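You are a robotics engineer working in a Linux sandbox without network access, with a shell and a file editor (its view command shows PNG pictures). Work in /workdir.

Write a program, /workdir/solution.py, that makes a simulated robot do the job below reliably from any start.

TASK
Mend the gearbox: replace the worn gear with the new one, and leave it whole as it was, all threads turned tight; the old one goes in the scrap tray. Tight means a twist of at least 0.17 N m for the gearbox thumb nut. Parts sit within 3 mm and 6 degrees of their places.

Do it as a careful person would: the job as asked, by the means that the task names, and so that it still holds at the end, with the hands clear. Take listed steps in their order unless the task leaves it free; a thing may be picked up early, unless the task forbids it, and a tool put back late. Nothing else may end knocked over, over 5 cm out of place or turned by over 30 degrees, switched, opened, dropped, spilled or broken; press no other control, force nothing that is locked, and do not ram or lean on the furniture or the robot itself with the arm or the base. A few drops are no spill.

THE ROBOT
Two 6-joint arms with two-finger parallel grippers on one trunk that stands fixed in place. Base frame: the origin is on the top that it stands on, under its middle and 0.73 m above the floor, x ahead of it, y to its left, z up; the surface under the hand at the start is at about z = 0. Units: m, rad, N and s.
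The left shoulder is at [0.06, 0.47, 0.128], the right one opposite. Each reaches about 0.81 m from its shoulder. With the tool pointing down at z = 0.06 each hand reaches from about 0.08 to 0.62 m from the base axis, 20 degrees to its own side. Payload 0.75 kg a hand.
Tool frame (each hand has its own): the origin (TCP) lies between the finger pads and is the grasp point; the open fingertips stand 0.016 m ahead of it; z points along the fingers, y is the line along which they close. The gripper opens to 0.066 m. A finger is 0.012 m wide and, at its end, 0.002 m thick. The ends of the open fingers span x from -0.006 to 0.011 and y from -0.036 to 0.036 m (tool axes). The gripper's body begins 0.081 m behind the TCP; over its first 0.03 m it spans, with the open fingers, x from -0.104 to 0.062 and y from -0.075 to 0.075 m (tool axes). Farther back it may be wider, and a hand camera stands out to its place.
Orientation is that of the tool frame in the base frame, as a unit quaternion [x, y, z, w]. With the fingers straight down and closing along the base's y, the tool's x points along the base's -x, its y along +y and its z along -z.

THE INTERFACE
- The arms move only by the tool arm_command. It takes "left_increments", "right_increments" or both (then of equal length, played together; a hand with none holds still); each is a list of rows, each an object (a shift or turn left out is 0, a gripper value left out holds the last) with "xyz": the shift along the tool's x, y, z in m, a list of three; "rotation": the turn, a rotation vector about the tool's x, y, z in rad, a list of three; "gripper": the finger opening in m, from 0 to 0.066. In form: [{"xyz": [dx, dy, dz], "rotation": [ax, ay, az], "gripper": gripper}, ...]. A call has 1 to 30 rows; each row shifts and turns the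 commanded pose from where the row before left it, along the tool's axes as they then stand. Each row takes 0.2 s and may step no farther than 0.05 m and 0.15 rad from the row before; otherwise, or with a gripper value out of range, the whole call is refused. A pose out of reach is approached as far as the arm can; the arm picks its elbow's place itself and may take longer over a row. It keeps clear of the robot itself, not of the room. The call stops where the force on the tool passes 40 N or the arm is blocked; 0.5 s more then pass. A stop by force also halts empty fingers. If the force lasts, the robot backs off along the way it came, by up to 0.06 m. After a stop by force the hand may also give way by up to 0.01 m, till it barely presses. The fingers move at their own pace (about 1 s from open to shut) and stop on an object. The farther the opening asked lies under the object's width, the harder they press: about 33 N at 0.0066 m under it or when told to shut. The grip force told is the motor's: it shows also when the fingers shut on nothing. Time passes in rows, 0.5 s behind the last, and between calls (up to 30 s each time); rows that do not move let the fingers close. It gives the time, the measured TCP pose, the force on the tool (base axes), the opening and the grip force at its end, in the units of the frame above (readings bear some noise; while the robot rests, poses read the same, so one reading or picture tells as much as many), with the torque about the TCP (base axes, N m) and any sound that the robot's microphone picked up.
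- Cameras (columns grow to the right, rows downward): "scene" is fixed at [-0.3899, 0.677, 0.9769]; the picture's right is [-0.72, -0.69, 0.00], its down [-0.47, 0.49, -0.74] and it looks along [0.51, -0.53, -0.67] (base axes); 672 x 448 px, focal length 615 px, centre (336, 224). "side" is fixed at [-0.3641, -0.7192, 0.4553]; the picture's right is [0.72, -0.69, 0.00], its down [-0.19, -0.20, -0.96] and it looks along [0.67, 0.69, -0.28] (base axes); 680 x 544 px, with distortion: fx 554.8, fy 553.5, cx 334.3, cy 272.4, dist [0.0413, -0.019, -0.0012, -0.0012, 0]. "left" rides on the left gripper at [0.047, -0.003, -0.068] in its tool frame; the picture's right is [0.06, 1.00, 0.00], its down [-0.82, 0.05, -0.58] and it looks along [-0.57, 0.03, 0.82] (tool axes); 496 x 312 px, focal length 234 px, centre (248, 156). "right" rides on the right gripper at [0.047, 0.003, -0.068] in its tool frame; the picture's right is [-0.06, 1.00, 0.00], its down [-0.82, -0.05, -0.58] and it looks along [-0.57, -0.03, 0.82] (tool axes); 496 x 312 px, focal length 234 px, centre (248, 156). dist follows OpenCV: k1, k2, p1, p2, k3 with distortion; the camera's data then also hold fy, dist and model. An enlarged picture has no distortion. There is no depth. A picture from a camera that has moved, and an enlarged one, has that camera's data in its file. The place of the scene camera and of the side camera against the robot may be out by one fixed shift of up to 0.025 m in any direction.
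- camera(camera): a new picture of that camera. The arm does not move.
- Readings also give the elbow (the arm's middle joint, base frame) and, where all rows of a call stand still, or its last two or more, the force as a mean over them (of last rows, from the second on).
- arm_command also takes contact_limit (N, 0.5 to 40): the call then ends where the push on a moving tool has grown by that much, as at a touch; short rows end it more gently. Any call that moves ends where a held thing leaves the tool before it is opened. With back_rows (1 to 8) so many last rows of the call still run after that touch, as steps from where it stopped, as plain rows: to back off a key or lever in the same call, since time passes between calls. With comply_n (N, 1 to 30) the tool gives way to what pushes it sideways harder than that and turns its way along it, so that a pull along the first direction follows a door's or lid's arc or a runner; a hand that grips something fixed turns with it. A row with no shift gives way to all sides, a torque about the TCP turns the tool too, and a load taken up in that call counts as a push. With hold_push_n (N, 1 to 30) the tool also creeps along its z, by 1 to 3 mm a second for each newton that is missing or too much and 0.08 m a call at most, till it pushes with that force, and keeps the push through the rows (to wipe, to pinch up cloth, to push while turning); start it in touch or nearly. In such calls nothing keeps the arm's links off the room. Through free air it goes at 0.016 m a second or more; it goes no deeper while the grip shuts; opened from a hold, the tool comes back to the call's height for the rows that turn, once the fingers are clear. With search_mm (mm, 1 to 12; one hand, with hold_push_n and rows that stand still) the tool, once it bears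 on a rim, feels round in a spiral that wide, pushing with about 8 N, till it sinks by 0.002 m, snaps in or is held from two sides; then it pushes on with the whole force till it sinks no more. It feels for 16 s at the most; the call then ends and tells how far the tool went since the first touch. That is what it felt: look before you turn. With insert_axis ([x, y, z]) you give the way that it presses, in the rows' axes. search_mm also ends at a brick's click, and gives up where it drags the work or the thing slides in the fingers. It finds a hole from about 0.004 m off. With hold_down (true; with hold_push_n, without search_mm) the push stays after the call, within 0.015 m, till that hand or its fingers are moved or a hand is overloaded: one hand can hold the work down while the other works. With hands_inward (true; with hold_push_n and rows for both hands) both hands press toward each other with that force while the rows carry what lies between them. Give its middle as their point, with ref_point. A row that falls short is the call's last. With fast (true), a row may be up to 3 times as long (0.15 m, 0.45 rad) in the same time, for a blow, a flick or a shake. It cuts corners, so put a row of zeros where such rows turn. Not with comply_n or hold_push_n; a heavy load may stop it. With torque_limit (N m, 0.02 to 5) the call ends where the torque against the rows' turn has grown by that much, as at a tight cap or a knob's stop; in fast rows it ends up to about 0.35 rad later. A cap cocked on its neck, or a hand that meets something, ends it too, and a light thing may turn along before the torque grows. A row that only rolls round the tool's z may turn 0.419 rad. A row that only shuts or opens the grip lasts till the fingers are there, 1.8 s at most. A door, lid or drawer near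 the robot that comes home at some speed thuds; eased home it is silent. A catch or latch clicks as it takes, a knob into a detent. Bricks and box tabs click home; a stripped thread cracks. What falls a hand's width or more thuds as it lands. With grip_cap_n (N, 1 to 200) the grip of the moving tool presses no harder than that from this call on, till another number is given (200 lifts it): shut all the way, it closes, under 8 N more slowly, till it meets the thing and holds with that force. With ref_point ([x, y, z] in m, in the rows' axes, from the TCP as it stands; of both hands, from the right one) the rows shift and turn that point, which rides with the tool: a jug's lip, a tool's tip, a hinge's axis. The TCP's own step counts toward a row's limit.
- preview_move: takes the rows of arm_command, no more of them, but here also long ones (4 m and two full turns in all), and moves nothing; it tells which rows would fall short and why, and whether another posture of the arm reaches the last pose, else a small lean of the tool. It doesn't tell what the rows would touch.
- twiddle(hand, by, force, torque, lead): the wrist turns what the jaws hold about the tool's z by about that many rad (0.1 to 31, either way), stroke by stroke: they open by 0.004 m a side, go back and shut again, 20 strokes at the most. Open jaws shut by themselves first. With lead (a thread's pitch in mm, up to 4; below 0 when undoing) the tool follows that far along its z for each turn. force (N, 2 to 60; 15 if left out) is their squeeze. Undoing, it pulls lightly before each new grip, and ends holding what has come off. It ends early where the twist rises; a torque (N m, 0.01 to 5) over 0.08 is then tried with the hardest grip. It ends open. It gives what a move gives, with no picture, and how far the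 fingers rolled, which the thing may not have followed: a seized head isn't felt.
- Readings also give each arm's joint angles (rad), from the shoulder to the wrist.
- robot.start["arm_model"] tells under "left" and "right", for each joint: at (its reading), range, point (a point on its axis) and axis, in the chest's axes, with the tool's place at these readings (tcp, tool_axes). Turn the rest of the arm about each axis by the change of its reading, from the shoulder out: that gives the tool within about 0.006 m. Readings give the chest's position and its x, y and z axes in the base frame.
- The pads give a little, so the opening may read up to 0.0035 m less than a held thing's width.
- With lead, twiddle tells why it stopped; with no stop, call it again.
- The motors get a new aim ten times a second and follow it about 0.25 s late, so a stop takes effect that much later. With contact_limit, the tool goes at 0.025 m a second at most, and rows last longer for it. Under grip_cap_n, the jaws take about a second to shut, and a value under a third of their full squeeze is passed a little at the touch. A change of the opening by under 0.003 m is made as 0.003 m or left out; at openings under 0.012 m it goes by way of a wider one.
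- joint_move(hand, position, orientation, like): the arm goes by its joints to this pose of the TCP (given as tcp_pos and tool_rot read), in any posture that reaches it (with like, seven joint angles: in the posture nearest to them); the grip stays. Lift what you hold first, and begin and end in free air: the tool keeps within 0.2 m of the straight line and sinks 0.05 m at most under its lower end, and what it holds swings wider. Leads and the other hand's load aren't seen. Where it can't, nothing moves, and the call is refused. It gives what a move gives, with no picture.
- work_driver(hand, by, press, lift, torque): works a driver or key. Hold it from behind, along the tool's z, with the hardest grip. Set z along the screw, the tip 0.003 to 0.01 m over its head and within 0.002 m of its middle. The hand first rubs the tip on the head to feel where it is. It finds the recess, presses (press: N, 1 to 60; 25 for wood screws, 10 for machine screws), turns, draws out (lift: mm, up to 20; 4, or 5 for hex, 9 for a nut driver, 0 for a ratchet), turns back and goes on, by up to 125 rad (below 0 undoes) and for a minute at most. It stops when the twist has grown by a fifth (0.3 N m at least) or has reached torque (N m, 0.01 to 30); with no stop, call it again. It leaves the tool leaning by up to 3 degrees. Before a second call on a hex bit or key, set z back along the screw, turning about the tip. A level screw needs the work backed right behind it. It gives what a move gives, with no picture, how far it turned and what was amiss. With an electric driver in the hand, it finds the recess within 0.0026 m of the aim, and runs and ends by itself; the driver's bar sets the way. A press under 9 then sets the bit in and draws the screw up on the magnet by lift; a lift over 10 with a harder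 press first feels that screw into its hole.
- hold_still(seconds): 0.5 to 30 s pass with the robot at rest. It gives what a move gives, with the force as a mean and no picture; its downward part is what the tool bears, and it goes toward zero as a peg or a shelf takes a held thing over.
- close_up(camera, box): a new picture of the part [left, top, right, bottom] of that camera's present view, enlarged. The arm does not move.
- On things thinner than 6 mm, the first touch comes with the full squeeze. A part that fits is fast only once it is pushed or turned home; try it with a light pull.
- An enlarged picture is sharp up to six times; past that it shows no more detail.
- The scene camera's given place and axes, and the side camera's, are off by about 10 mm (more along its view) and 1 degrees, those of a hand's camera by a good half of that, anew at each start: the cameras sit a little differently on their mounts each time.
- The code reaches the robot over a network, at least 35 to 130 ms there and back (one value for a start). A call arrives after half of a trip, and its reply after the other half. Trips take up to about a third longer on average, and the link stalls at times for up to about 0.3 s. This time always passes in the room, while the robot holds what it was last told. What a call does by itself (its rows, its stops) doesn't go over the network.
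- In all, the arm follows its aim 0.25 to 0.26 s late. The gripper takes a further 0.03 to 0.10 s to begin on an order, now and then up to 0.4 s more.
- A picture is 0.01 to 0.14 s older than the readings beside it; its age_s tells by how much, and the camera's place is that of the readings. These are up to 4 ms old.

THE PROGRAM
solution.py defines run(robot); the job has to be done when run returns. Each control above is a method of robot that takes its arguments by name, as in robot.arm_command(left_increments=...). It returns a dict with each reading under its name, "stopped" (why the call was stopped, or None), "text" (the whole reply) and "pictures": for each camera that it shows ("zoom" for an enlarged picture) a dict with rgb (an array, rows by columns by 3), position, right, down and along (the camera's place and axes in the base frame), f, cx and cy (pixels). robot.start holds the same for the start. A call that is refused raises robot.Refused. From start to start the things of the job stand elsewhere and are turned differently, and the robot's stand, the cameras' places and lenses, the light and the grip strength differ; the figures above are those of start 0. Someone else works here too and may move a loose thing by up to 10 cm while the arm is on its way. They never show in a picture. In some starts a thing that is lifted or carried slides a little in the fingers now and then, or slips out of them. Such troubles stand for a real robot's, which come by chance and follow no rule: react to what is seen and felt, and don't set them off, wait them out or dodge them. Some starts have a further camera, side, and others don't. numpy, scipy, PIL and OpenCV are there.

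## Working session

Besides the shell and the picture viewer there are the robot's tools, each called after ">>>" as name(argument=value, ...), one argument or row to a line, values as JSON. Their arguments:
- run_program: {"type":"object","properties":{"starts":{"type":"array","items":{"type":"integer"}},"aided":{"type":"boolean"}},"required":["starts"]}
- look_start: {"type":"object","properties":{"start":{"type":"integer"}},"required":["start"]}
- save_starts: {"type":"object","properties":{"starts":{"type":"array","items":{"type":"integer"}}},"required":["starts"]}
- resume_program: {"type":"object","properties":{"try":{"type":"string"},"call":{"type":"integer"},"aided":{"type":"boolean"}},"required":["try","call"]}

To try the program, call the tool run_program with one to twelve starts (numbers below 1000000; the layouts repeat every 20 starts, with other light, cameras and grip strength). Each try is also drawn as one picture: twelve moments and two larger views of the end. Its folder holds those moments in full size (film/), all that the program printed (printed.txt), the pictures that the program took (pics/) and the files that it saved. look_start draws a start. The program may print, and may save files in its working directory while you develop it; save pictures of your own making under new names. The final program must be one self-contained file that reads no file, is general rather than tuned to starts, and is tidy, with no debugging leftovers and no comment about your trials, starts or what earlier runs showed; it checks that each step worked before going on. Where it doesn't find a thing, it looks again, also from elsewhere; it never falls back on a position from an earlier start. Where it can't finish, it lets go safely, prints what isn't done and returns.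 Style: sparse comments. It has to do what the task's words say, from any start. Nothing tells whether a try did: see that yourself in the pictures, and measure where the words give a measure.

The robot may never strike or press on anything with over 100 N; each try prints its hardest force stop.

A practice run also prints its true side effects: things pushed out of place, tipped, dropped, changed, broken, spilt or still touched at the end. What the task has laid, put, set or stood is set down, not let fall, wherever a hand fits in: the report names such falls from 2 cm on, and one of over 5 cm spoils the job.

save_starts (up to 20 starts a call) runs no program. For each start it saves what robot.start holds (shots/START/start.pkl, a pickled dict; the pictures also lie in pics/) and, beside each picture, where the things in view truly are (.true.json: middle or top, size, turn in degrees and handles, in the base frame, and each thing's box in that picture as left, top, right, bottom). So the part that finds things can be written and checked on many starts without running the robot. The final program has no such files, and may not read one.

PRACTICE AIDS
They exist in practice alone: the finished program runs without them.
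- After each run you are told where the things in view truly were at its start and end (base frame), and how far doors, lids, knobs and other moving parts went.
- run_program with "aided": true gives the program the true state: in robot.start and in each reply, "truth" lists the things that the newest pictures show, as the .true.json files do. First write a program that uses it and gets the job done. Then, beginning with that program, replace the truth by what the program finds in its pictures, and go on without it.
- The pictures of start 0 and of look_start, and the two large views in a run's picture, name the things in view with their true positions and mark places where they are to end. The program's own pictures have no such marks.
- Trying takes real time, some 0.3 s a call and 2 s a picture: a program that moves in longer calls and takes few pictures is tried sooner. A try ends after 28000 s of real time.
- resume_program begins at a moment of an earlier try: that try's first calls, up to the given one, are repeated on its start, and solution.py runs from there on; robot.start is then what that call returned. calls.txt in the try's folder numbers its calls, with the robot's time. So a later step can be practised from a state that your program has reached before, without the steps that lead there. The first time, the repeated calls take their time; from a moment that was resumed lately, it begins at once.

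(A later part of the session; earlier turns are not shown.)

```bash
cd /workdir; for n in 205 206 207 208 209 210 211 212 213 214 215 216; do echo "#### $n"; grep -E "^(DROP|DONE|FAILED|TROUBLE|GRIP middle)" runs/035_start$n/log.txt | cut -c1-170; done
```

```text
#### 205
GRIP middle gear 272.9 0.0144 [ 0.1  0.2 -0.  -8.7 -2.3 -4.1]
DROP middle gear 281.7 [ -1. -36. 109.] G [ 0.177 -0.019] [([0.175, -0.015, 0.058], 0, -89.0)]
TROUBLE 281.7 dropped on purpose
GRIP middle gear 298.6 0.0144 [-0.6 -0.1  0.2  2.4 -0.5 -0.5]
DONE off [([0.175, -0.177, 0.024], 0, -90.0)]
GRIP middle gear 319.0 0.0144 [-0.5  0.5 -0.9 -4.4 -6.6 -0.9]
DROP middle gear 327.0 [ -3. -67. 113.] G [ 0.177 -0.019] [([0.171, -0.136, 0.031], 48, -89.0)]
TROUBLE 327.0 dropped on purpose
GRIP middle gear 351.7 0.0498 [ 0.2  0.1 -1.1  1.4 -0.8 -0.1]
GRIP middle gear 377.1 0.0177 [-0.2 -0.1  0.4  2.3 -1.4  0.7]
GRIP middle gear 417.7 0.0144 [ 0.6 -0.1  0.5  0.3  2.7 -1.8]
DONE on [([0.175, -0.015, 0.058], 0, -91.0)]
GRIP middle gear 458.5 0.0144 [ 0.2  0.2 -0.2 -2.3 -0.2  0.1]
DROP middle gear 466.8 [  0.   1. 107.] G [ 0.177 -0.018] [([0.176, -0.009, 0.088], 24, -93.0)]
TROUBLE 466.8 dropped on purpose
TROUBLE 527.2 the arm can't go that way
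TROUBLE 528.1 the arm can't go that way
TROUBLE 529.0 the arm can't go that way
TROUBLE 529.9 the arm can't go that way
TROUBLE 530.9 the arm can't go that way
TROUBLE 531.8 the arm can't go that way
FAILED LookupError('it went wrong too often') [([0.176, -0.009, 0.088], 24, -93.0)] 
#### 206
GRIP middle gear 279.0 0.0145 [ 0.3  0.3 -0.7  0.6  2.4  2.9]
DROP middle gear 287.9 [ -1.  -1. 106.] G [ 0.325 -0.072] [([0.325, -0.065, 0.058], 0, -91.0)]
TROUBLE 287.9 dropped on purpose
GRIP middle gear 301.2 0.0145 [-0.3 -0.1  0.1  0.2 -1.6  0.1]
DONE off [([0.274, -0.227, 0.024], 0, -90.0)]
GRIP middle gear 328.4 0.0145 [-0.9 -0.6  0.6 -2.9  5.2 -0.1]
DROP middle gear 335.6 [ -51. -162.  111.] G [ 0.325 -0.072] [([0.291, -0.231, 0.024], 0, -90.0)]
TROUBLE 335.6 dropped on purpose
GRIP middle gear 360.8 0.0145 [-0.7 -0.3 -0.5 -1.   7.8 -1.3]
DONE on [([0.325, -0.065, 0.058], 0, -90.0)]
GRIP middle gear 390.9 0.0145 [ 0.2 -0.2 -0.5  6.6  4.4 -1.9]
DROP middle gear 400.3 [-24. -78. 110.] G [ 0.326 -0.071] [([0.173, 0.091, 0.016], 151, -20.0)]
TROUBLE 400.3 dropped on purpose
GRIP middle gear 444.4 0.0177 [ 0.4 -0.2 -1.  -2.7 -4.5  3.8]
GRIP middle gear 474.9 0.0146 [ -0.8   0.2  -0.2 -16.    3.6   5.9]
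DONE off [([0.246, -0.223, 0.024], 0, -155.0)]
GRIP middle gear 511.1 0.0146 [-0.3 -0.5  0.5  2.2  4.8 -2.8]
DROP middle gear 519.8 [ -7. -12. 114.] G [ 0.326 -0.07 ] [([0.294, -0.122, 0.058], 0, -159.0)]
TROUBLE 519.8 dropped on purpose
GRIP middle gear 543.4 0.0145 [-0.1 -0.2 -0.2 13.  -1.1  1.3]
DONE on [([0.326, -0.065, 0.058], 0, -160.0)]
GRIP middle gear 575.0 0.0145 [ 0.1 -0.2 -0.9 -1.5 -6.3  2.9]
DROP middle gear 584.1 [-11. -35. 107.] G [ 0.326 -0.07 ] [([0.4, -0.119, 0.024], 0, -62.0)]
TROUBLE 584.1 dropped on purpose
GRIP middle gear 607.6 0.0146 [-0.3 -0.1 -0.5  3.7 -8.   0.4]
DONE off [([0.276, -0.225, 0.024], 0, -61.0)]
GRIP middle gear 626.9 0.0146 [ 0.  -0.2  0.  -0.7 -0.7 -0.9]
DROP middle gear 634.5 [ -35. -126.  113.] G [ 0.326 -0.07 ] [([0.28, -0.227, 0.024], 0, -60.0)]
TROUBLE 634.5 dropped on purpose
GRIP middle gear 660.4 0.0146 [ 0.3 -0.1  0.7 -2.8 -0.8 -0.2]
DONE on [([0.325, -0.066, 0.058], 0, -60.0)]
GRIP middle gear 689.8 0.0146 [-0.1  0.3 -0.3  3.4 -7.3  1.4]
DROP middle gear 698.4 [ -1.  -4. 107.] G [ 0.326 -0.07 ] [([0.325, -0.065, 0.058], 0, -57.0)]
TROUBLE 698.4 dropped on purpose
GRIP middle gear 713.2 0.0145 [ 0.2 -0.1 -0.1  3.3  5.1 -2.5]
DONE off [([0.276, -0.226, 0.024], 0, -57.0)]
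GRIP middle gear 735.7 0.0145 [-0.3 -0.6 -0.5  3.   4.7 -6.5]
DROP middle gear 744.6 [-3.  0. 99.] G [ 0.327 -0.07 ] [([0.298, -0.069, 0.06], 30, -81.0)]
TROUBLE 744.6 dropped on purpose
GRIP middle gear 802.1 0.015 [ 0.4  0.1  0.8 -1.8  3.2 -5.4]
DONE on [([0.326, -0.065, 0.058], 0, -77.0)]
#### 207
GRIP middle gear 269.6 0.0146 [-0.2 -0.1 -0.5  0.6  0.   1.6]
DROP middle gear 277.7 [ -2.  -1. 106.] G [ 0.179 -0.115] [([0.175, -0.115, 0.058], 0, -90.0)]
TROUBLE 277.7 dropped on purpose
GRIP middle gear 289.9 0.0146 [-0.3  0.   0.1 -2.4 -1.2  2.1]
DONE off [([0.247, -0.294, 0.024], 0, -90.0)]
GRIP middle gear 308.9 0.0146 [-0.3  0.1  0.5 -1.9 -0.1  1.1]
DROP middle gear 315.9 [  64. -166.  113.] G [ 0.179 -0.115] [([0.246, -0.292, 0.024], 0, -90.0)]
TROUBLE 315.9 dropped on purpose
TROUBLE 334.4 the middle gear is not where it was
GRIP middle gear 360.8 0.0143 [ 0.5 -0.2  0.7 -8.   0.8 -4.5]
DONE on [([0.175, -0.114, 0.058], 0, -90.0)]
GRIP middle gear 391.1 0.0143 [ 0.4 -0.1 -1.3 -2.9 -3.4  3.8]
DROP middle gear 400.4 [  50. -127.  114.] G [ 0.179 -0.114] [([0.199, -0.178, 0.058], 0, -90.0)]
TROUBLE 400.4 dropped on purpose
GRIP middle gear 421.9 0.0143 [ 0.2 -0.7 -0.8  2.5 -5.8  5.4]
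DONE off [([0.246, -0.294, 0.024], 0, -90.0)]
GRIP middle gear 439.7 0.0146 [ 0.  -0.2 -0.2 -5.8  9.1  4.3]
DROP middle gear 447.9 [  2. -16. 112.] G [ 0.179 -0.114] [([0.199, -0.18, 0.058], 0, -90.0)]
TROUBLE 447.9 dropped on purpose
GRIP middle gear 469.7 0.0146 [-0.2 -0.5 -0.1  7.1  4.  -0.8]
DONE on [([0.175, -0.114, 0.058], 0, -60.0)]
GRIP middle gear 494.7 0.0146 [-0.3  0.1 -0.2 -0.5  4.5  1.2]
DROP middle gear 504.2 [  59. -150.  112.] G [ 0.178 -0.114] [([0.284, -0.199, 0.024], 180, -142.0)]
TROUBLE 504.2 dropped on purpose
GRIP middle gear 527.1 0.0174 [-0.2 -0.7  0.2 -2.   0.  -0.6]
GRIP middle gear 556.5 0.0149 [  1.   -0.2   0.1 -11.    2.5   2. ]
DONE off [([0.304, 0.079, 0.024], 0, -33.0)]
GRIP middle gear 591.3 0.0149 [-0.6 -0.8 -0.1  2.6  4.2  2.3]
TROUBLE 592.8 there is no room for the middle gear
TROUBLE 597.3 there is no room for the middle gear
TROUBLE 600.3 there is no room for the middle gear
TROUBLE 602.1 there is no room for the middle gear
TROUBLE 604.0 there is no room for the middle gear
TROUBLE 605.9 there is no room for the middle gear
TROUBLE 607.9 there is no room for the middle gear
FAILED LookupError('it went wrong too often') [([0.305, 0.078, 0.123], 1, -33.0)] 
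#### 208
GRIP middle gear 271.6 0.0145 [ 0.2 -0.2 -0.4  5.8  2.3  0.4]
DROP middle gear 280.1 [ -1. -35. 109.] G [ 0.228 -0.067] [([0.069, 0.021, 0.015], 180, 124.0)]
TROUBLE 280.1 dropped on purpose
TROUBLE 318.8 the hand does not get to its place
TROUBLE 339.1 the hand does not get to its place
TROUBLE 364.5 the hand does not get to its place
TROUBLE 377.3 the middle gear is not where it was
TROUBLE 399.6 the arm can't go that way
TROUBLE 438.8 the arm can't go that way
FAILED LookupError('it went wrong too often') [([0.069, 0.021, 0.015], 180, 124.0)] 
#### 209
GRIP middle gear 264.6 0.0143 [-0.3 -0.5  0.4 -4.4 -1.6 -3.1]
DROP middle gear 274.4 [   1. -159.   99.] G [ 0.224 -0.063] [([0.226, -0.202, 0.024], 0, -88.0)]
TROUBLE 274.4 dropped on purpose
GRIP middle gear 302.5 0.0146 [-0.1  0.6  0.2 -5.2 -1.9  2.7]
DONE off [([0.226, -0.226, 0.024], 0, -89.0)]
GRIP middle gear 320.7 0.0143 [ 0.3  0.1 -0.3 -3.5  7.   1.5]
DROP middle gear 329.2 [-1. -2. 98.] G [ 0.225 -0.063] [([0.206, -0.069, 0.065], 50, -92.0)]
TROUBLE 329.2 dropped on purpose
GRIP middle gear 401.9 0.0494 [-0.6  0.2  0.5 -1.8 -7.7  0.1]
GRIP middle gear 431.9 0.0178 [ 1.   0.2  0.4 -4.   3.  10.2]
GRIP middle gear 473.9 0.0151 [-0.3 -0.3  0.5 -2.5 -4.8  3.3]
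DONE on [([0.225, -0.065, 0.058], 0, -1.0)]
GRIP middle gear 514.8 0.0151 [ 0.5 -0.4 -0.6 -7.9  6.3 -3.7]
DROP middle gear 523.7 [ -0. -92. 111.] G [ 0.225 -0.062] [([0.039, -0.214, 0.015], 0, 172.0)]
TROUBLE 523.7 dropped on purpose
GRIP middle gear 553.2 0.0149 [ 0.2  0.7  0.5 -1.6  0.5  2.2]
TROUBLE 557.9 stopped in row 7 (right hand): the held thing left the tool
GRIP middle gear 587.7 0.0149 [ 0.  -0.2  0.4  1.8  7.4 -5.1]
DONE off [([0.144, -0.225, 0.024], 0, 152.0)]
GRIP middle gear 606.0 0.0146 [ 0.2  0.2 -0.3 -4.8 -3.   2.2]
DROP middle gear 613.0 [ -82. -157.  109.] G [ 0.225 -0.062] [([0.143, -0.219, 0.024], 0, 161.0)]
TROUBLE 613.0 dropped on purpose
GRIP middle gear 637.0 0.0146 [-0.6 -0.1 -0.2 -1.2  0.7  8.5]
DONE on [([0.225, -0.065, 0.058], 0, 162.0)]
GRIP middle gear 662.9 0.0146 [-0.3  0.3 -1.3  1.1  6.1  0.1]
DROP middle gear 671.6 [ -1. -33. 109.] G [ 0.225 -0.061] [([0.094, -0.292, 0.015], 0, -66.0)]
TROUBLE 671.6 dropped on purpose
GRIP middle gear 749.0 0.0149 [-0.6  0.2 -0.  -0.3 -1.5  3. ]
DONE off [([0.155, -0.235, 0.024], 0, -66.0)]
GRIP middle gear 767.2 0.0149 [ 0.  -0.2  0.5 -1.2  8.1  4. ]
DROP middle gear 774.4 [ -64. -158.  113.] G [ 0.225 -0.061] [([0.15, -0.233, 0.024], 0, -62.0)]
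TROUBLE 774.4 dropped on purpose
GRIP middle gear 797.5 0.0146 [ 0.1 -0.4 -0.3  2.3  1.6  7.7]
DONE on [([0.225, -0.064, 0.058], 0, -58.0)]
GRIP middle gear 834.4 0.0146 [-0.3 -0.2 -0.5  4.8 -6.  -3.4]
DROP middle gear 843.0 [  2.  -9. 109.] G [ 0.224 -0.06 ] [([0.225, -0.064, 0.058], 0, -54.0)]
TROUBLE 843.0 dropped on purpose
GRIP middle gear 858.2 0.0143 [ 0.3 -0.1 -0.9 -1.9  1.8 -0.5]
DONE off [([0.225, -0.222, 0.024], 0, -54.0)]
GRIP middle gear 877.9 0.0146 [-0.3  0.1  0.4  1.6 -4.7  1.8]
DROP middle gear 885.9 [  1. -36. 113.] G [ 0.224 -0.06 ] [([0.225, -0.257, 0.024], 180, 107.0)]
TROUBLE 885.9 dropped on purpose
GRIP middle gear 911.0 0.0173 [-0.   0.7  0.2 -2.6  6.8 -4.6]
GRIP middle gear 938.7 0.0149 [ 0.5 -0.3 -0.2 -4.6  3.2  0.5]
GRIP middle gear 981.9 0.0149 [-0.3  0.1 -0.4  2.3 -1.3 -1.8]
DONE on [([0.225, -0.064, 0.058], 0, 80.0)]
#### 210
GRIP middle gear 287.6 0.0144 [-0.1  0.5 -0.4  5.5  1.6 -0.8]
DROP middle gear 295.9 [ -9.  -1. 111.] G [0.323 0.033] [([0.325, 0.035, 0.058], 0, -99.0)]
TROUBLE 295.9 dropped on purpose
GRIP middle gear 308.3 0.0148 [-0.1  0.7  0.7 11.5 -6.  -2. ]
DONE off [([0.168, 0.037, 0.015], 0, -99.0)]
GRIP middle gear 328.3 0.0146 [-0.3  0.  -0.7  4.1 -5.4  3.2]
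DROP middle gear 336.1 [-96.   1. 115.] G [0.323 0.033] [([0.188, 0.036, 0.015], 0, -94.0)]
TROUBLE 336.1 dropped on purpose
GRIP middle gear 362.3 0.0144 [-0.1  0.6 -1.   3.3 -0.2 -0.7]
DONE on [([0.325, 0.036, 0.058], 0, -93.0)]
GRIP middle gear 386.3 0.0144 [ 0.4  0.2 -0.9  0.4  2.3 -1.6]
TROUBLE 388.6 stopped in row 7 (left hand): the held thing left the tool
GRIP middle gear 401.3 0.0144 [ 0.   0.4 -0.2 -3.1 -1.5 -0.7]
DROP middle gear 409.6 [  1.  -1. 110.] G [0.323 0.033] [([0.325, 0.035, 0.058], 0, -91.0)]
TROUBLE 409.6 dropped on purpose
GRIP middle gear 424.9 0.0144 [-0.4  0.6 -0.9  2.2 -2.1 -0.3]
DONE off [([0.168, 0.036, 0.015], 0, -91.0)]
GRIP middle gear 444.2 0.0144 [ 0.2 -0.6 -0.   1.   8.8  2.2]
DROP middle gear 451.4 [-161.   -1.  112.] G [0.323 0.033] [([0.193, 0.04, 0.025], 90, -74.0)]
TROUBLE 451.4 dropped on purpose
FAILED LookupError('the middle gear is nowhere to be seen') [([0.193, 0.04, 0.025], 90, -74.0)] 
#### 211
GRIP middle gear 256.6 0.0146 [ 0.2 -0.2 -0.3 -0.4  0.2  3.6]
DROP middle gear 266.5 [  -0. -159.   78.] G [ 0.276 -0.167] [([0.275, -0.324, 0.024], 0, -90.0)]
TROUBLE 266.5 dropped on purpose
GRIP middle gear 293.4 0.0146 [ 0.4 -0.2  0.6 -5.  -1.8  1.5]
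DONE off [([0.274, -0.325, 0.024], 0, -90.0)]
GRIP middle gear 308.5 0.0146 [-0.2 -0.8 -0.7  2.  -3.3  1.5]
DROP middle gear 315.7 [   0. -127.  112.] G [ 0.276 -0.168] [([0.276, -0.326, 0.024], 0, -90.0)]
TROUBLE 315.7 dropped on purpose
GRIP middle gear 341.1 0.0146 [0.2 0.5 0.4 1.6 2.9 1.2]
DONE on [([0.275, -0.165, 0.058], 0, -90.0)]
GRIP middle gear 365.8 0.0146 [-0.2 -0.5  0.5 -0.  -0.7  3.5]
DROP middle gear 374.3 [  1. -38. 112.] G [ 0.276 -0.168] [([0.069, -0.167, 0.015], 180, -50.0)]
TROUBLE 374.3 dropped on purpose
GRIP middle gear 399.5 0.0174 [-0.3 -0.3  0.5 -4.9 -1.1  2.5]
GRIP middle gear 426.7 0.0143 [  0.3  -0.4  -0.4 -10.9  -1.3   0.9]
DONE off [([0.109, -0.026, 0.015], 0, -131.0)]
GRIP middle gear 472.5 0.0146 [ 0.5 -0.   0.8  1.4 -2.   0.7]
DROP middle gear 481.1 [ -9.  10. 116.] G [ 0.276 -0.168] [([0.069, -0.124, 0.015], 0, -131.0)]
TROUBLE 481.1 dropped on purpose
GRIP middle gear 503.1 0.0146 [-0.3  0.2  0.8 -2.5  7.7 -0.7]
DONE on [([0.275, -0.165, 0.058], 0, -161.0)]
GRIP middle gear 537.6 0.0146 [-0.4 -0.4  0.8 -0.5 -9.5  0.4]
DROP middle gear 547.1 [   2. -141.  116.] G [ 0.277 -0.167] [([0.46, -0.163, 0.024], 124, -118.0)]
TROUBLE 547.1 dropped on purpose
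FAILED LookupError('the middle gear is nowhere to be seen') [([0.46, -0.163, 0.024], 124, -118.0)] 
#### 212
GRIP middle gear 266.5 0.0143 [-0.2 -0.3 -0.7  0.5 -2.1 -0.9]
DROP middle gear 275.1 [ -1. -13. 108.] G [ 0.274 -0.013] [([0.275, -0.015, 0.058], 0, -89.0)]
TROUBLE 275.1 dropped on purpose
GRIP middle gear 287.8 0.0146 [ -0.5   0.2  -0.4  -8.3 -10.3   1.9]
DONE off [([0.266, -0.175, 0.024], 0, -90.0)]
GRIP middle gear 311.6 0.0146 [-0.5  0.1  0.1 -1.2  4.9  1.9]
DROP middle gear 320.1 [ -0.  -0. 102.] G [ 0.274 -0.013] [([0.274, -0.027, 0.084], 0, -89.0)]
TROUBLE 320.1 dropped on purpose
GRIP middle gear 340.6 0.0146 [-0.6  0.2  0.6 -2.2 -1.8 -0.3]
DONE on [([0.275, -0.014, 0.058], 0, -89.0)]
GRIP middle gear 364.4 0.0143 [ 0.2 -0.3 -0.6 -2.5 -2.2 -2.9]
DROP middle gear 373.3 [ -6. -94. 110.] G [ 0.274 -0.013] [([0.206, 0.001, 0.024], 180, 116.0)]
TROUBLE 373.3 dropped on purpose
GRIP middle gear 405.4 0.0178 [-1.   0.3 -0.9  4.1  3.5  2.3]
GRIP middle gear 434.7 0.0149 [ 0.8 -0.   0.8 -3.6  6.  -6.7]
DONE off [([0.256, -0.173, 0.024], 0, 60.0)]
GRIP middle gear 467.1 0.0146 [-0.2 -0.6 -0.4 -0.9 -3.6  0.4]
DROP middle gear 475.1 [ -3. -14. 117.] G [ 0.275 -0.013] [([0.2, -0.091, 0.024], 180, 28.0)]
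TROUBLE 475.1 dropped on purpose
GRIP middle gear 499.3 0.0178 [-0.2  0.1 -0.2 -5.6 -3.3  1.9]
GRIP middle gear 528.2 0.0151 [ 0.   0.1  0.2 -4.  -5.2 -1.3]
DONE on [([0.275, -0.014, 0.058], 0, 142.0)]
GRIP middle gear 593.7 0.0151 [ 0.3 -0.2 -1.  -4.  -0.2 -1.6]
DROP middle gear 602.5 [ -3. -65. 107.] G [ 0.275 -0.013] [([-0.889, -1.213, -0.704], 90, -129.0)]
TROUBLE 602.5 dropped on purpose
FAILED LookupError('the middle gear is nowhere to be seen') [([-1.682, -2.205, -0.705], 90, -129.0)] 
#### 213
GRIP middle gear 270.6 0.0146 [-0.3 -0.3 -0.5 -1.9 -4.  -0.5]
DROP middle gear 281.1 [   1. -157.   76.] G [ 0.173 -0.065] [([0.177, -0.226, 0.024], 0, -90.0)]
TROUBLE 281.1 dropped on purpose
GRIP middle gear 307.4 0.0146 [ 0.5  0.1 -0.4 -0.7 -1.9 -2.9]
DONE off [([0.176, -0.224, 0.024], 0, -90.0)]
GRIP middle gear 323.2 0.0144 [ 0.1 -0.3  0.1 -2.   2.3 -1.4]
DROP middle gear 330.6 [  -0. -126.  114.] G [ 0.173 -0.065] [([0.176, -0.22, 0.024], 0, -88.0)]
TROUBLE 330.6 dropped on purpose
GRIP middle gear 354.1 0.0146 [ 0.4  0.5 -0.2  0.5 -5.3  2.4]
DONE on [([0.175, -0.065, 0.058], 0, -89.0)]
GRIP middle gear 384.5 0.0146 [-0.3 -0.4 -0.9 -6.  -6.2  5.6]
DROP middle gear 394.0 [   1. -144.  113.] G [ 0.173 -0.065] [([0.174, -0.128, 0.07], 34, -95.0)]
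TROUBLE 394.0 dropped on purpose
GRIP middle gear 433.2 0.0146 [-0.4 -0.1  0.1  0.3 -6.   3.1]
DONE off [([0.175, -0.224, 0.024], 0, -95.0)]
GRIP middle gear 451.0 0.0146 [ 0.3 -0.1 -0.  -5.8 10.1  0.1]
DROP middle gear 458.0 [  -1. -159.  109.] G [ 0.173 -0.065] [([0.176, -0.222, 0.024], 0, -91.0)]
TROUBLE 458.0 dropped on purpose
GRIP middle gear 483.7 0.0146 [ 0.2 -0.1  0.8 -0.2 -1.   0.9]
DONE on [([0.175, -0.065, 0.058], 0, -92.0)]
GRIP middle gear 516.6 0.0146 [-0.3 -0.1  0.7  2.2  0.8 -0.7]
DROP middle gear 526.5 [   0. -158.  102.] G [ 0.173 -0.064] [([0.174, -0.206, 0.024], 0, -89.0)]
TROUBLE 526.5 dropped on purpose
GRIP middle gear 549.1 0.0146 [-0.1 -0.5  0.1 -3.3 -2.6  2.1]
DONE off [([0.176, -0.225, 0.024], 0, -89.0)]
GRIP middle gear 566.7 0.0144 [ 0.  -0.7 -0.7  3.5  2.  -2.3]
DROP middle gear 574.2 [   0. -126.  113.] G [ 0.173 -0.064] [([0.178, -0.222, 0.024], 0, -91.0)]
TROUBLE 574.2 dropped on purpose
GRIP middle gear 599.9 0.0146 [ -0.1  -0.5  -0.1  -3.9 -10.   -0.3]
DONE on [([0.175, -0.065, 0.058], 0, -91.0)]
GRIP middle gear 634.5 0.0146 [-0.2 -0.3 -0.2 -5.6 -5.1  0.3]
DROP middle gear 642.9 [  1. -11. 108.] G [ 0.173 -0.064] [([0.175, -0.065, 0.058], 0, -87.0)]
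TROUBLE 642.9 dropped on purpose
GRIP middle gear 655.3 0.0146 [-0.  -0.4 -0.3 -1.5 -3.4 -1.4]
DONE off [([0.176, -0.225, 0.024], 0, -88.0)]
GRIP middle gear 677.1 0.0144 [ 0.3  0.2  0.5 -2.   3.8 -0.2]
DROP middle gear 684.5 [  -1. -146.  113.] G [ 0.173 -0.064] [([0.175, -0.22, 0.024], 0, -94.0)]
TROUBLE 684.5 dropped on purpose
GRIP middle gear 713.6 0.0146 [-0.7 -0.6 -0.7 -0.8 -1.6 -0.1]
DONE on [([0.175, -0.065, 0.058], 0, -93.0)]
#### 214
GRIP middle gear 252.2 0.0146 [ 0.1  0.3 -0.1 -6.3 -4.6 -5.9]
DROP middle gear 260.5 [  6.  -6. 112.] G [ 0.179 -0.116] [([-1.436, -1.026, -0.704], 90, 31.0)]
TROUBLE 260.5 dropped on purpose
FAILED LookupError('the middle gear is nowhere to be seen') [([-2.142, -1.381, -0.714], 151, 8.0)] 
#### 215
GRIP middle gear 275.0 0.0145 [-0.4 -0.2 -0.7  1.3 -2.8  3. ]
DROP middle gear 283.7 [  1.   1. 114.] G [ 0.326 -0.014] [([0.325, -0.014, 0.058], 0, -91.0)]
TROUBLE 283.7 dropped on purpose
GRIP middle gear 296.4 0.0145 [-0.1 -0.2 -1.2  4.  -6.1 -6. ]
DONE off [([0.425, -0.083, 0.024], 0, -90.0)]
GRIP middle gear 316.9 0.0145 [-0.3  0.  -0.   5.8 -0.7 -0.7]
DROP middle gear 325.0 [ 28. -20. 110.] G [ 0.326 -0.014] [([0.458, -0.124, 0.024], 180, -180.0)]
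TROUBLE 325.0 dropped on purpose
GRIP middle gear 354.7 0.0177 [-0.6 -0.4  0.1  2.8 -8.  -2.4]
GRIP middle gear 384.2 0.015 [ 1.3  0.1 -0.   3.9  4.3  0.7]
TROUBLE 422.6 the middle gear is not where it was
GRIP middle gear 453.9 0.0147 [ 0.2  0.3 -0.   1.5 -4.6 -4.7]
DONE on [([0.325, -0.013, 0.058], 0, -28.0)]
GRIP middle gear 482.1 0.0147 [-0.5 -0.3 -0.5  4.3 -3.9 -2. ]
DROP middle gear 490.5 [ -0.   0. 111.] G [ 0.327 -0.013] [([0.325, -0.014, 0.058], 0, -27.0)]
TROUBLE 490.5 dropped on purpose
GRIP middle gear 504.2 0.0147 [-0.  -0.  -0.7 -4.   2.1 -0.8]
DONE off [([0.427, -0.083, 0.024], 0, -27.0)]
GRIP middle gear 522.9 0.0147 [-0.4 -0.3  0.1 -5.1  1.9  0.4]
DROP middle gear 530.1 [102. -68. 113.] G [ 0.327 -0.013] [([0.429, -0.081, 0.024], 0, -26.0)]
TROUBLE 530.1 dropped on purpose
GRIP middle gear 555.2 0.0147 [ 0.  -0.4 -0.   4.1 -4.5 -0.6]
DONE on [([0.325, -0.014, 0.058], 0, -26.0)]
GRIP middle gear 590.4 0.0147 [-0.1 -0.  -0.6 -0.8 -3.  -1. ]
DROP middle gear 599.7 [ 71. -48. 113.] G [ 0.327 -0.013] [([0.491, -0.044, 0.024], 0, -51.0)]
TROUBLE 599.7 dropped on purpose
GRIP middle gear 626.6 0.0145 [-0.5 -0.2 -1.1  3.3 -9.7 -0.6]
DONE off [([0.436, -0.093, 0.024], 0, -51.0)]
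GRIP middle gear 645.1 0.0145 [-0.8  0.  -0.7  3.4 -2.8 -1.8]
DROP middle gear 653.6 [ 1.  1. 98.] G [ 0.328 -0.013] [([0.468, -0.001, 0.024], 180, 62.0)]
TROUBLE 653.6 dropped on purpose
GRIP middle gear 678.5 0.0177 [ 0.  -0.4 -0.8 -8.4  2.5 -1.8]
GRIP middle gear 708.3 0.0145 [ 0.2  0.1 -0.2 -7.2  0.6  1. ]
GRIP middle gear 753.6 0.0145 [ 0.  -0.1  0.1  2.5  1.8  1.3]
TROUBLE 768.9 the middle gear slid in the fingers
GRIP middle gear 779.9 0.0145 [ 0.  -0.1  0.1 -5.4  5.1  1.2]
DONE on [([0.325, -0.014, 0.058], 0, 90.0)]
GRIP middle gear 808.8 0.0145 [-0.  -0.4  0.4 -1.9 -9.   1.3]
DROP middle gear 817.2 [  1.   1. 109.] G [ 0.327 -0.013] [([0.325, -0.014, 0.058], 0, 98.0)]
TROUBLE 817.2 dropped on purpose
GRIP middle gear 829.3 0.0147 [ -0.7  -0.1  -0.7   0.3 -12.3   2.6]
DONE off [([0.427, -0.082, 0.024], 0, 91.0)]
GRIP middle gear 848.3 0.0145 [ 0.2  0.2 -0.2 -0.  -0.  -0.5]
DROP middle gear 855.4 [101. -68. 110.] G [ 0.327 -0.013] [([0.427, -0.08, 0.024], 0, 89.0)]
TROUBLE 855.4 dropped on purpose
GRIP middle gear 880.4 0.0145 [-0.6 -0.3 -0.4 -5.5 -2.1  1. ]
DONE on [([0.325, -0.014, 0.058], 0, 89.0)]
#### 216
GRIP middle gear 265.8 0.0146 [-0.2 -0.4 -0.3  1.7  1.8 -2. ]
DROP middle gear 274.0 [ -1.   2. 105.] G [ 0.177 -0.015] [([0.176, -0.015, 0.058], 0, -91.0)]
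TROUBLE 274.0 dropped on purpose
GRIP middle gear 287.6 0.0146 [-0.5  0.2 -0.6 -0.4  4.2 -4.3]
DONE off [([0.177, -0.175, 0.024], 0, -91.0)]
GRIP middle gear 306.7 0.0146 [-0.5  0.2 -0.2 -7.   3.5 -0.2]
DROP middle gear 314.3 [ -1. -67. 114.] G [ 0.177 -0.015] [([0.172, -0.146, 0.024], 0, -92.0)]
TROUBLE 314.3 dropped on purpose
GRIP middle gear 337.7 0.0146 [-0.5  0.6 -0.3 -8.5 -1.6  1.2]
DONE on [([0.175, -0.015, 0.058], 0, -91.0)]
GRIP middle gear 365.9 0.0146 [-0.1 -0.2  0.2  0.3  0.8  0.3]
DROP middle gear 374.7 [   7. -123.  113.] G [ 0.177 -0.015] [([0.192, -0.075, 0.067], 61, -107.0)]
TROUBLE 374.7 dropped on purpose
GRIP middle gear 411.6 0.0144 [-0.4  0.6  0.1 -1.3  3.7  1.4]
DONE off [([0.189, -0.175, 0.024], 0, -24.0)]
GRIP middle gear 433.5 0.0146 [ 0.7  0.  -0.  -4.5  1.3 -1.1]
DROP middle gear 440.9 [  8. -96. 115.] G [ 0.177 -0.015] [([0.189, -0.157, 0.024], 0, -18.0)]
TROUBLE 440.9 dropped on purpose
GRIP middle gear 463.6 0.0146 [-0.5 -0.3 -0.3 -7.2  1.5  1.3]
DONE on [([0.175, -0.015, 0.058], 0, -17.0)]
GRIP middle gear 494.4 0.0146 [-0.2 -0.3  0.3  2.5 -6.2  2.4]
DROP middle gear 504.3 [  11. -160.  101.] G [ 0.177 -0.014] [([0.184, -0.164, 0.024], 0, -18.0)]
TROUBLE 504.3 dropped on purpose
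GRIP middle gear 530.6 0.0146 [-0.5 -0.  -0.4 -6.1 -1.4  0.2]
DONE off [([0.187, -0.176, 0.024], 0, -18.0)]
GRIP middle gear 552.2 0.0144 [ 0.9 -0.5 -0.1 -8.8  6.7 -2.6]
DROP middle gear 560.1 [  1. -38. 114.] G [ 0.177 -0.014] [([0.238, -0.282, 0.015], 0, -46.0)]
TROUBLE 560.1 dropped on purpose
GRIP middle gear 587.3 0.0147 [-0.2  0.7  0.4 -2.4  4.7 -0.9]
DONE on [([0.175, -0.015, 0.058], 0, -50.0)]
GRIP middle gear 617.0 0.0146 [ 0.3 -0.1 -0.4 -7.  -7.4  2.9]
DROP middle gear 626.2 [   8. -122.  111.] G [ 0.177 -0.014] [([0.258, -0.05, 0.024], 180, -29.0)]
TROUBLE 626.2 dropped on purpose
GRIP middle gear 651.9 0.0178 [-0.4 -0.4 -0.2 -3.9 -1.8  4.8]
GRIP middle gear 681.5 0.0147 [ 1.8 -0.7  0.3 -3.4  7.3  1.7]
DONE off [([0.285, 0.176, 0.024], 0, -158.0)]
GRIP middle gear 714.1 0.0146 [ 0.1  0.4 -0.2  8.3  7.3 -2.6]
DROP middle gear 722.0 [ 72. 120. 115.] G [ 0.177 -0.014] [([0.27, 0.144, 0.024], 0, -162.0)]
TROUBLE 722.0 dropped on purpose
GRIP middle gear 756.9 0.0146 [-0.1  0.8 -0.1  3.9  2.6  0.2]
DONE on [([0.175, -0.015, 0.058], 0, -162.0)]
```

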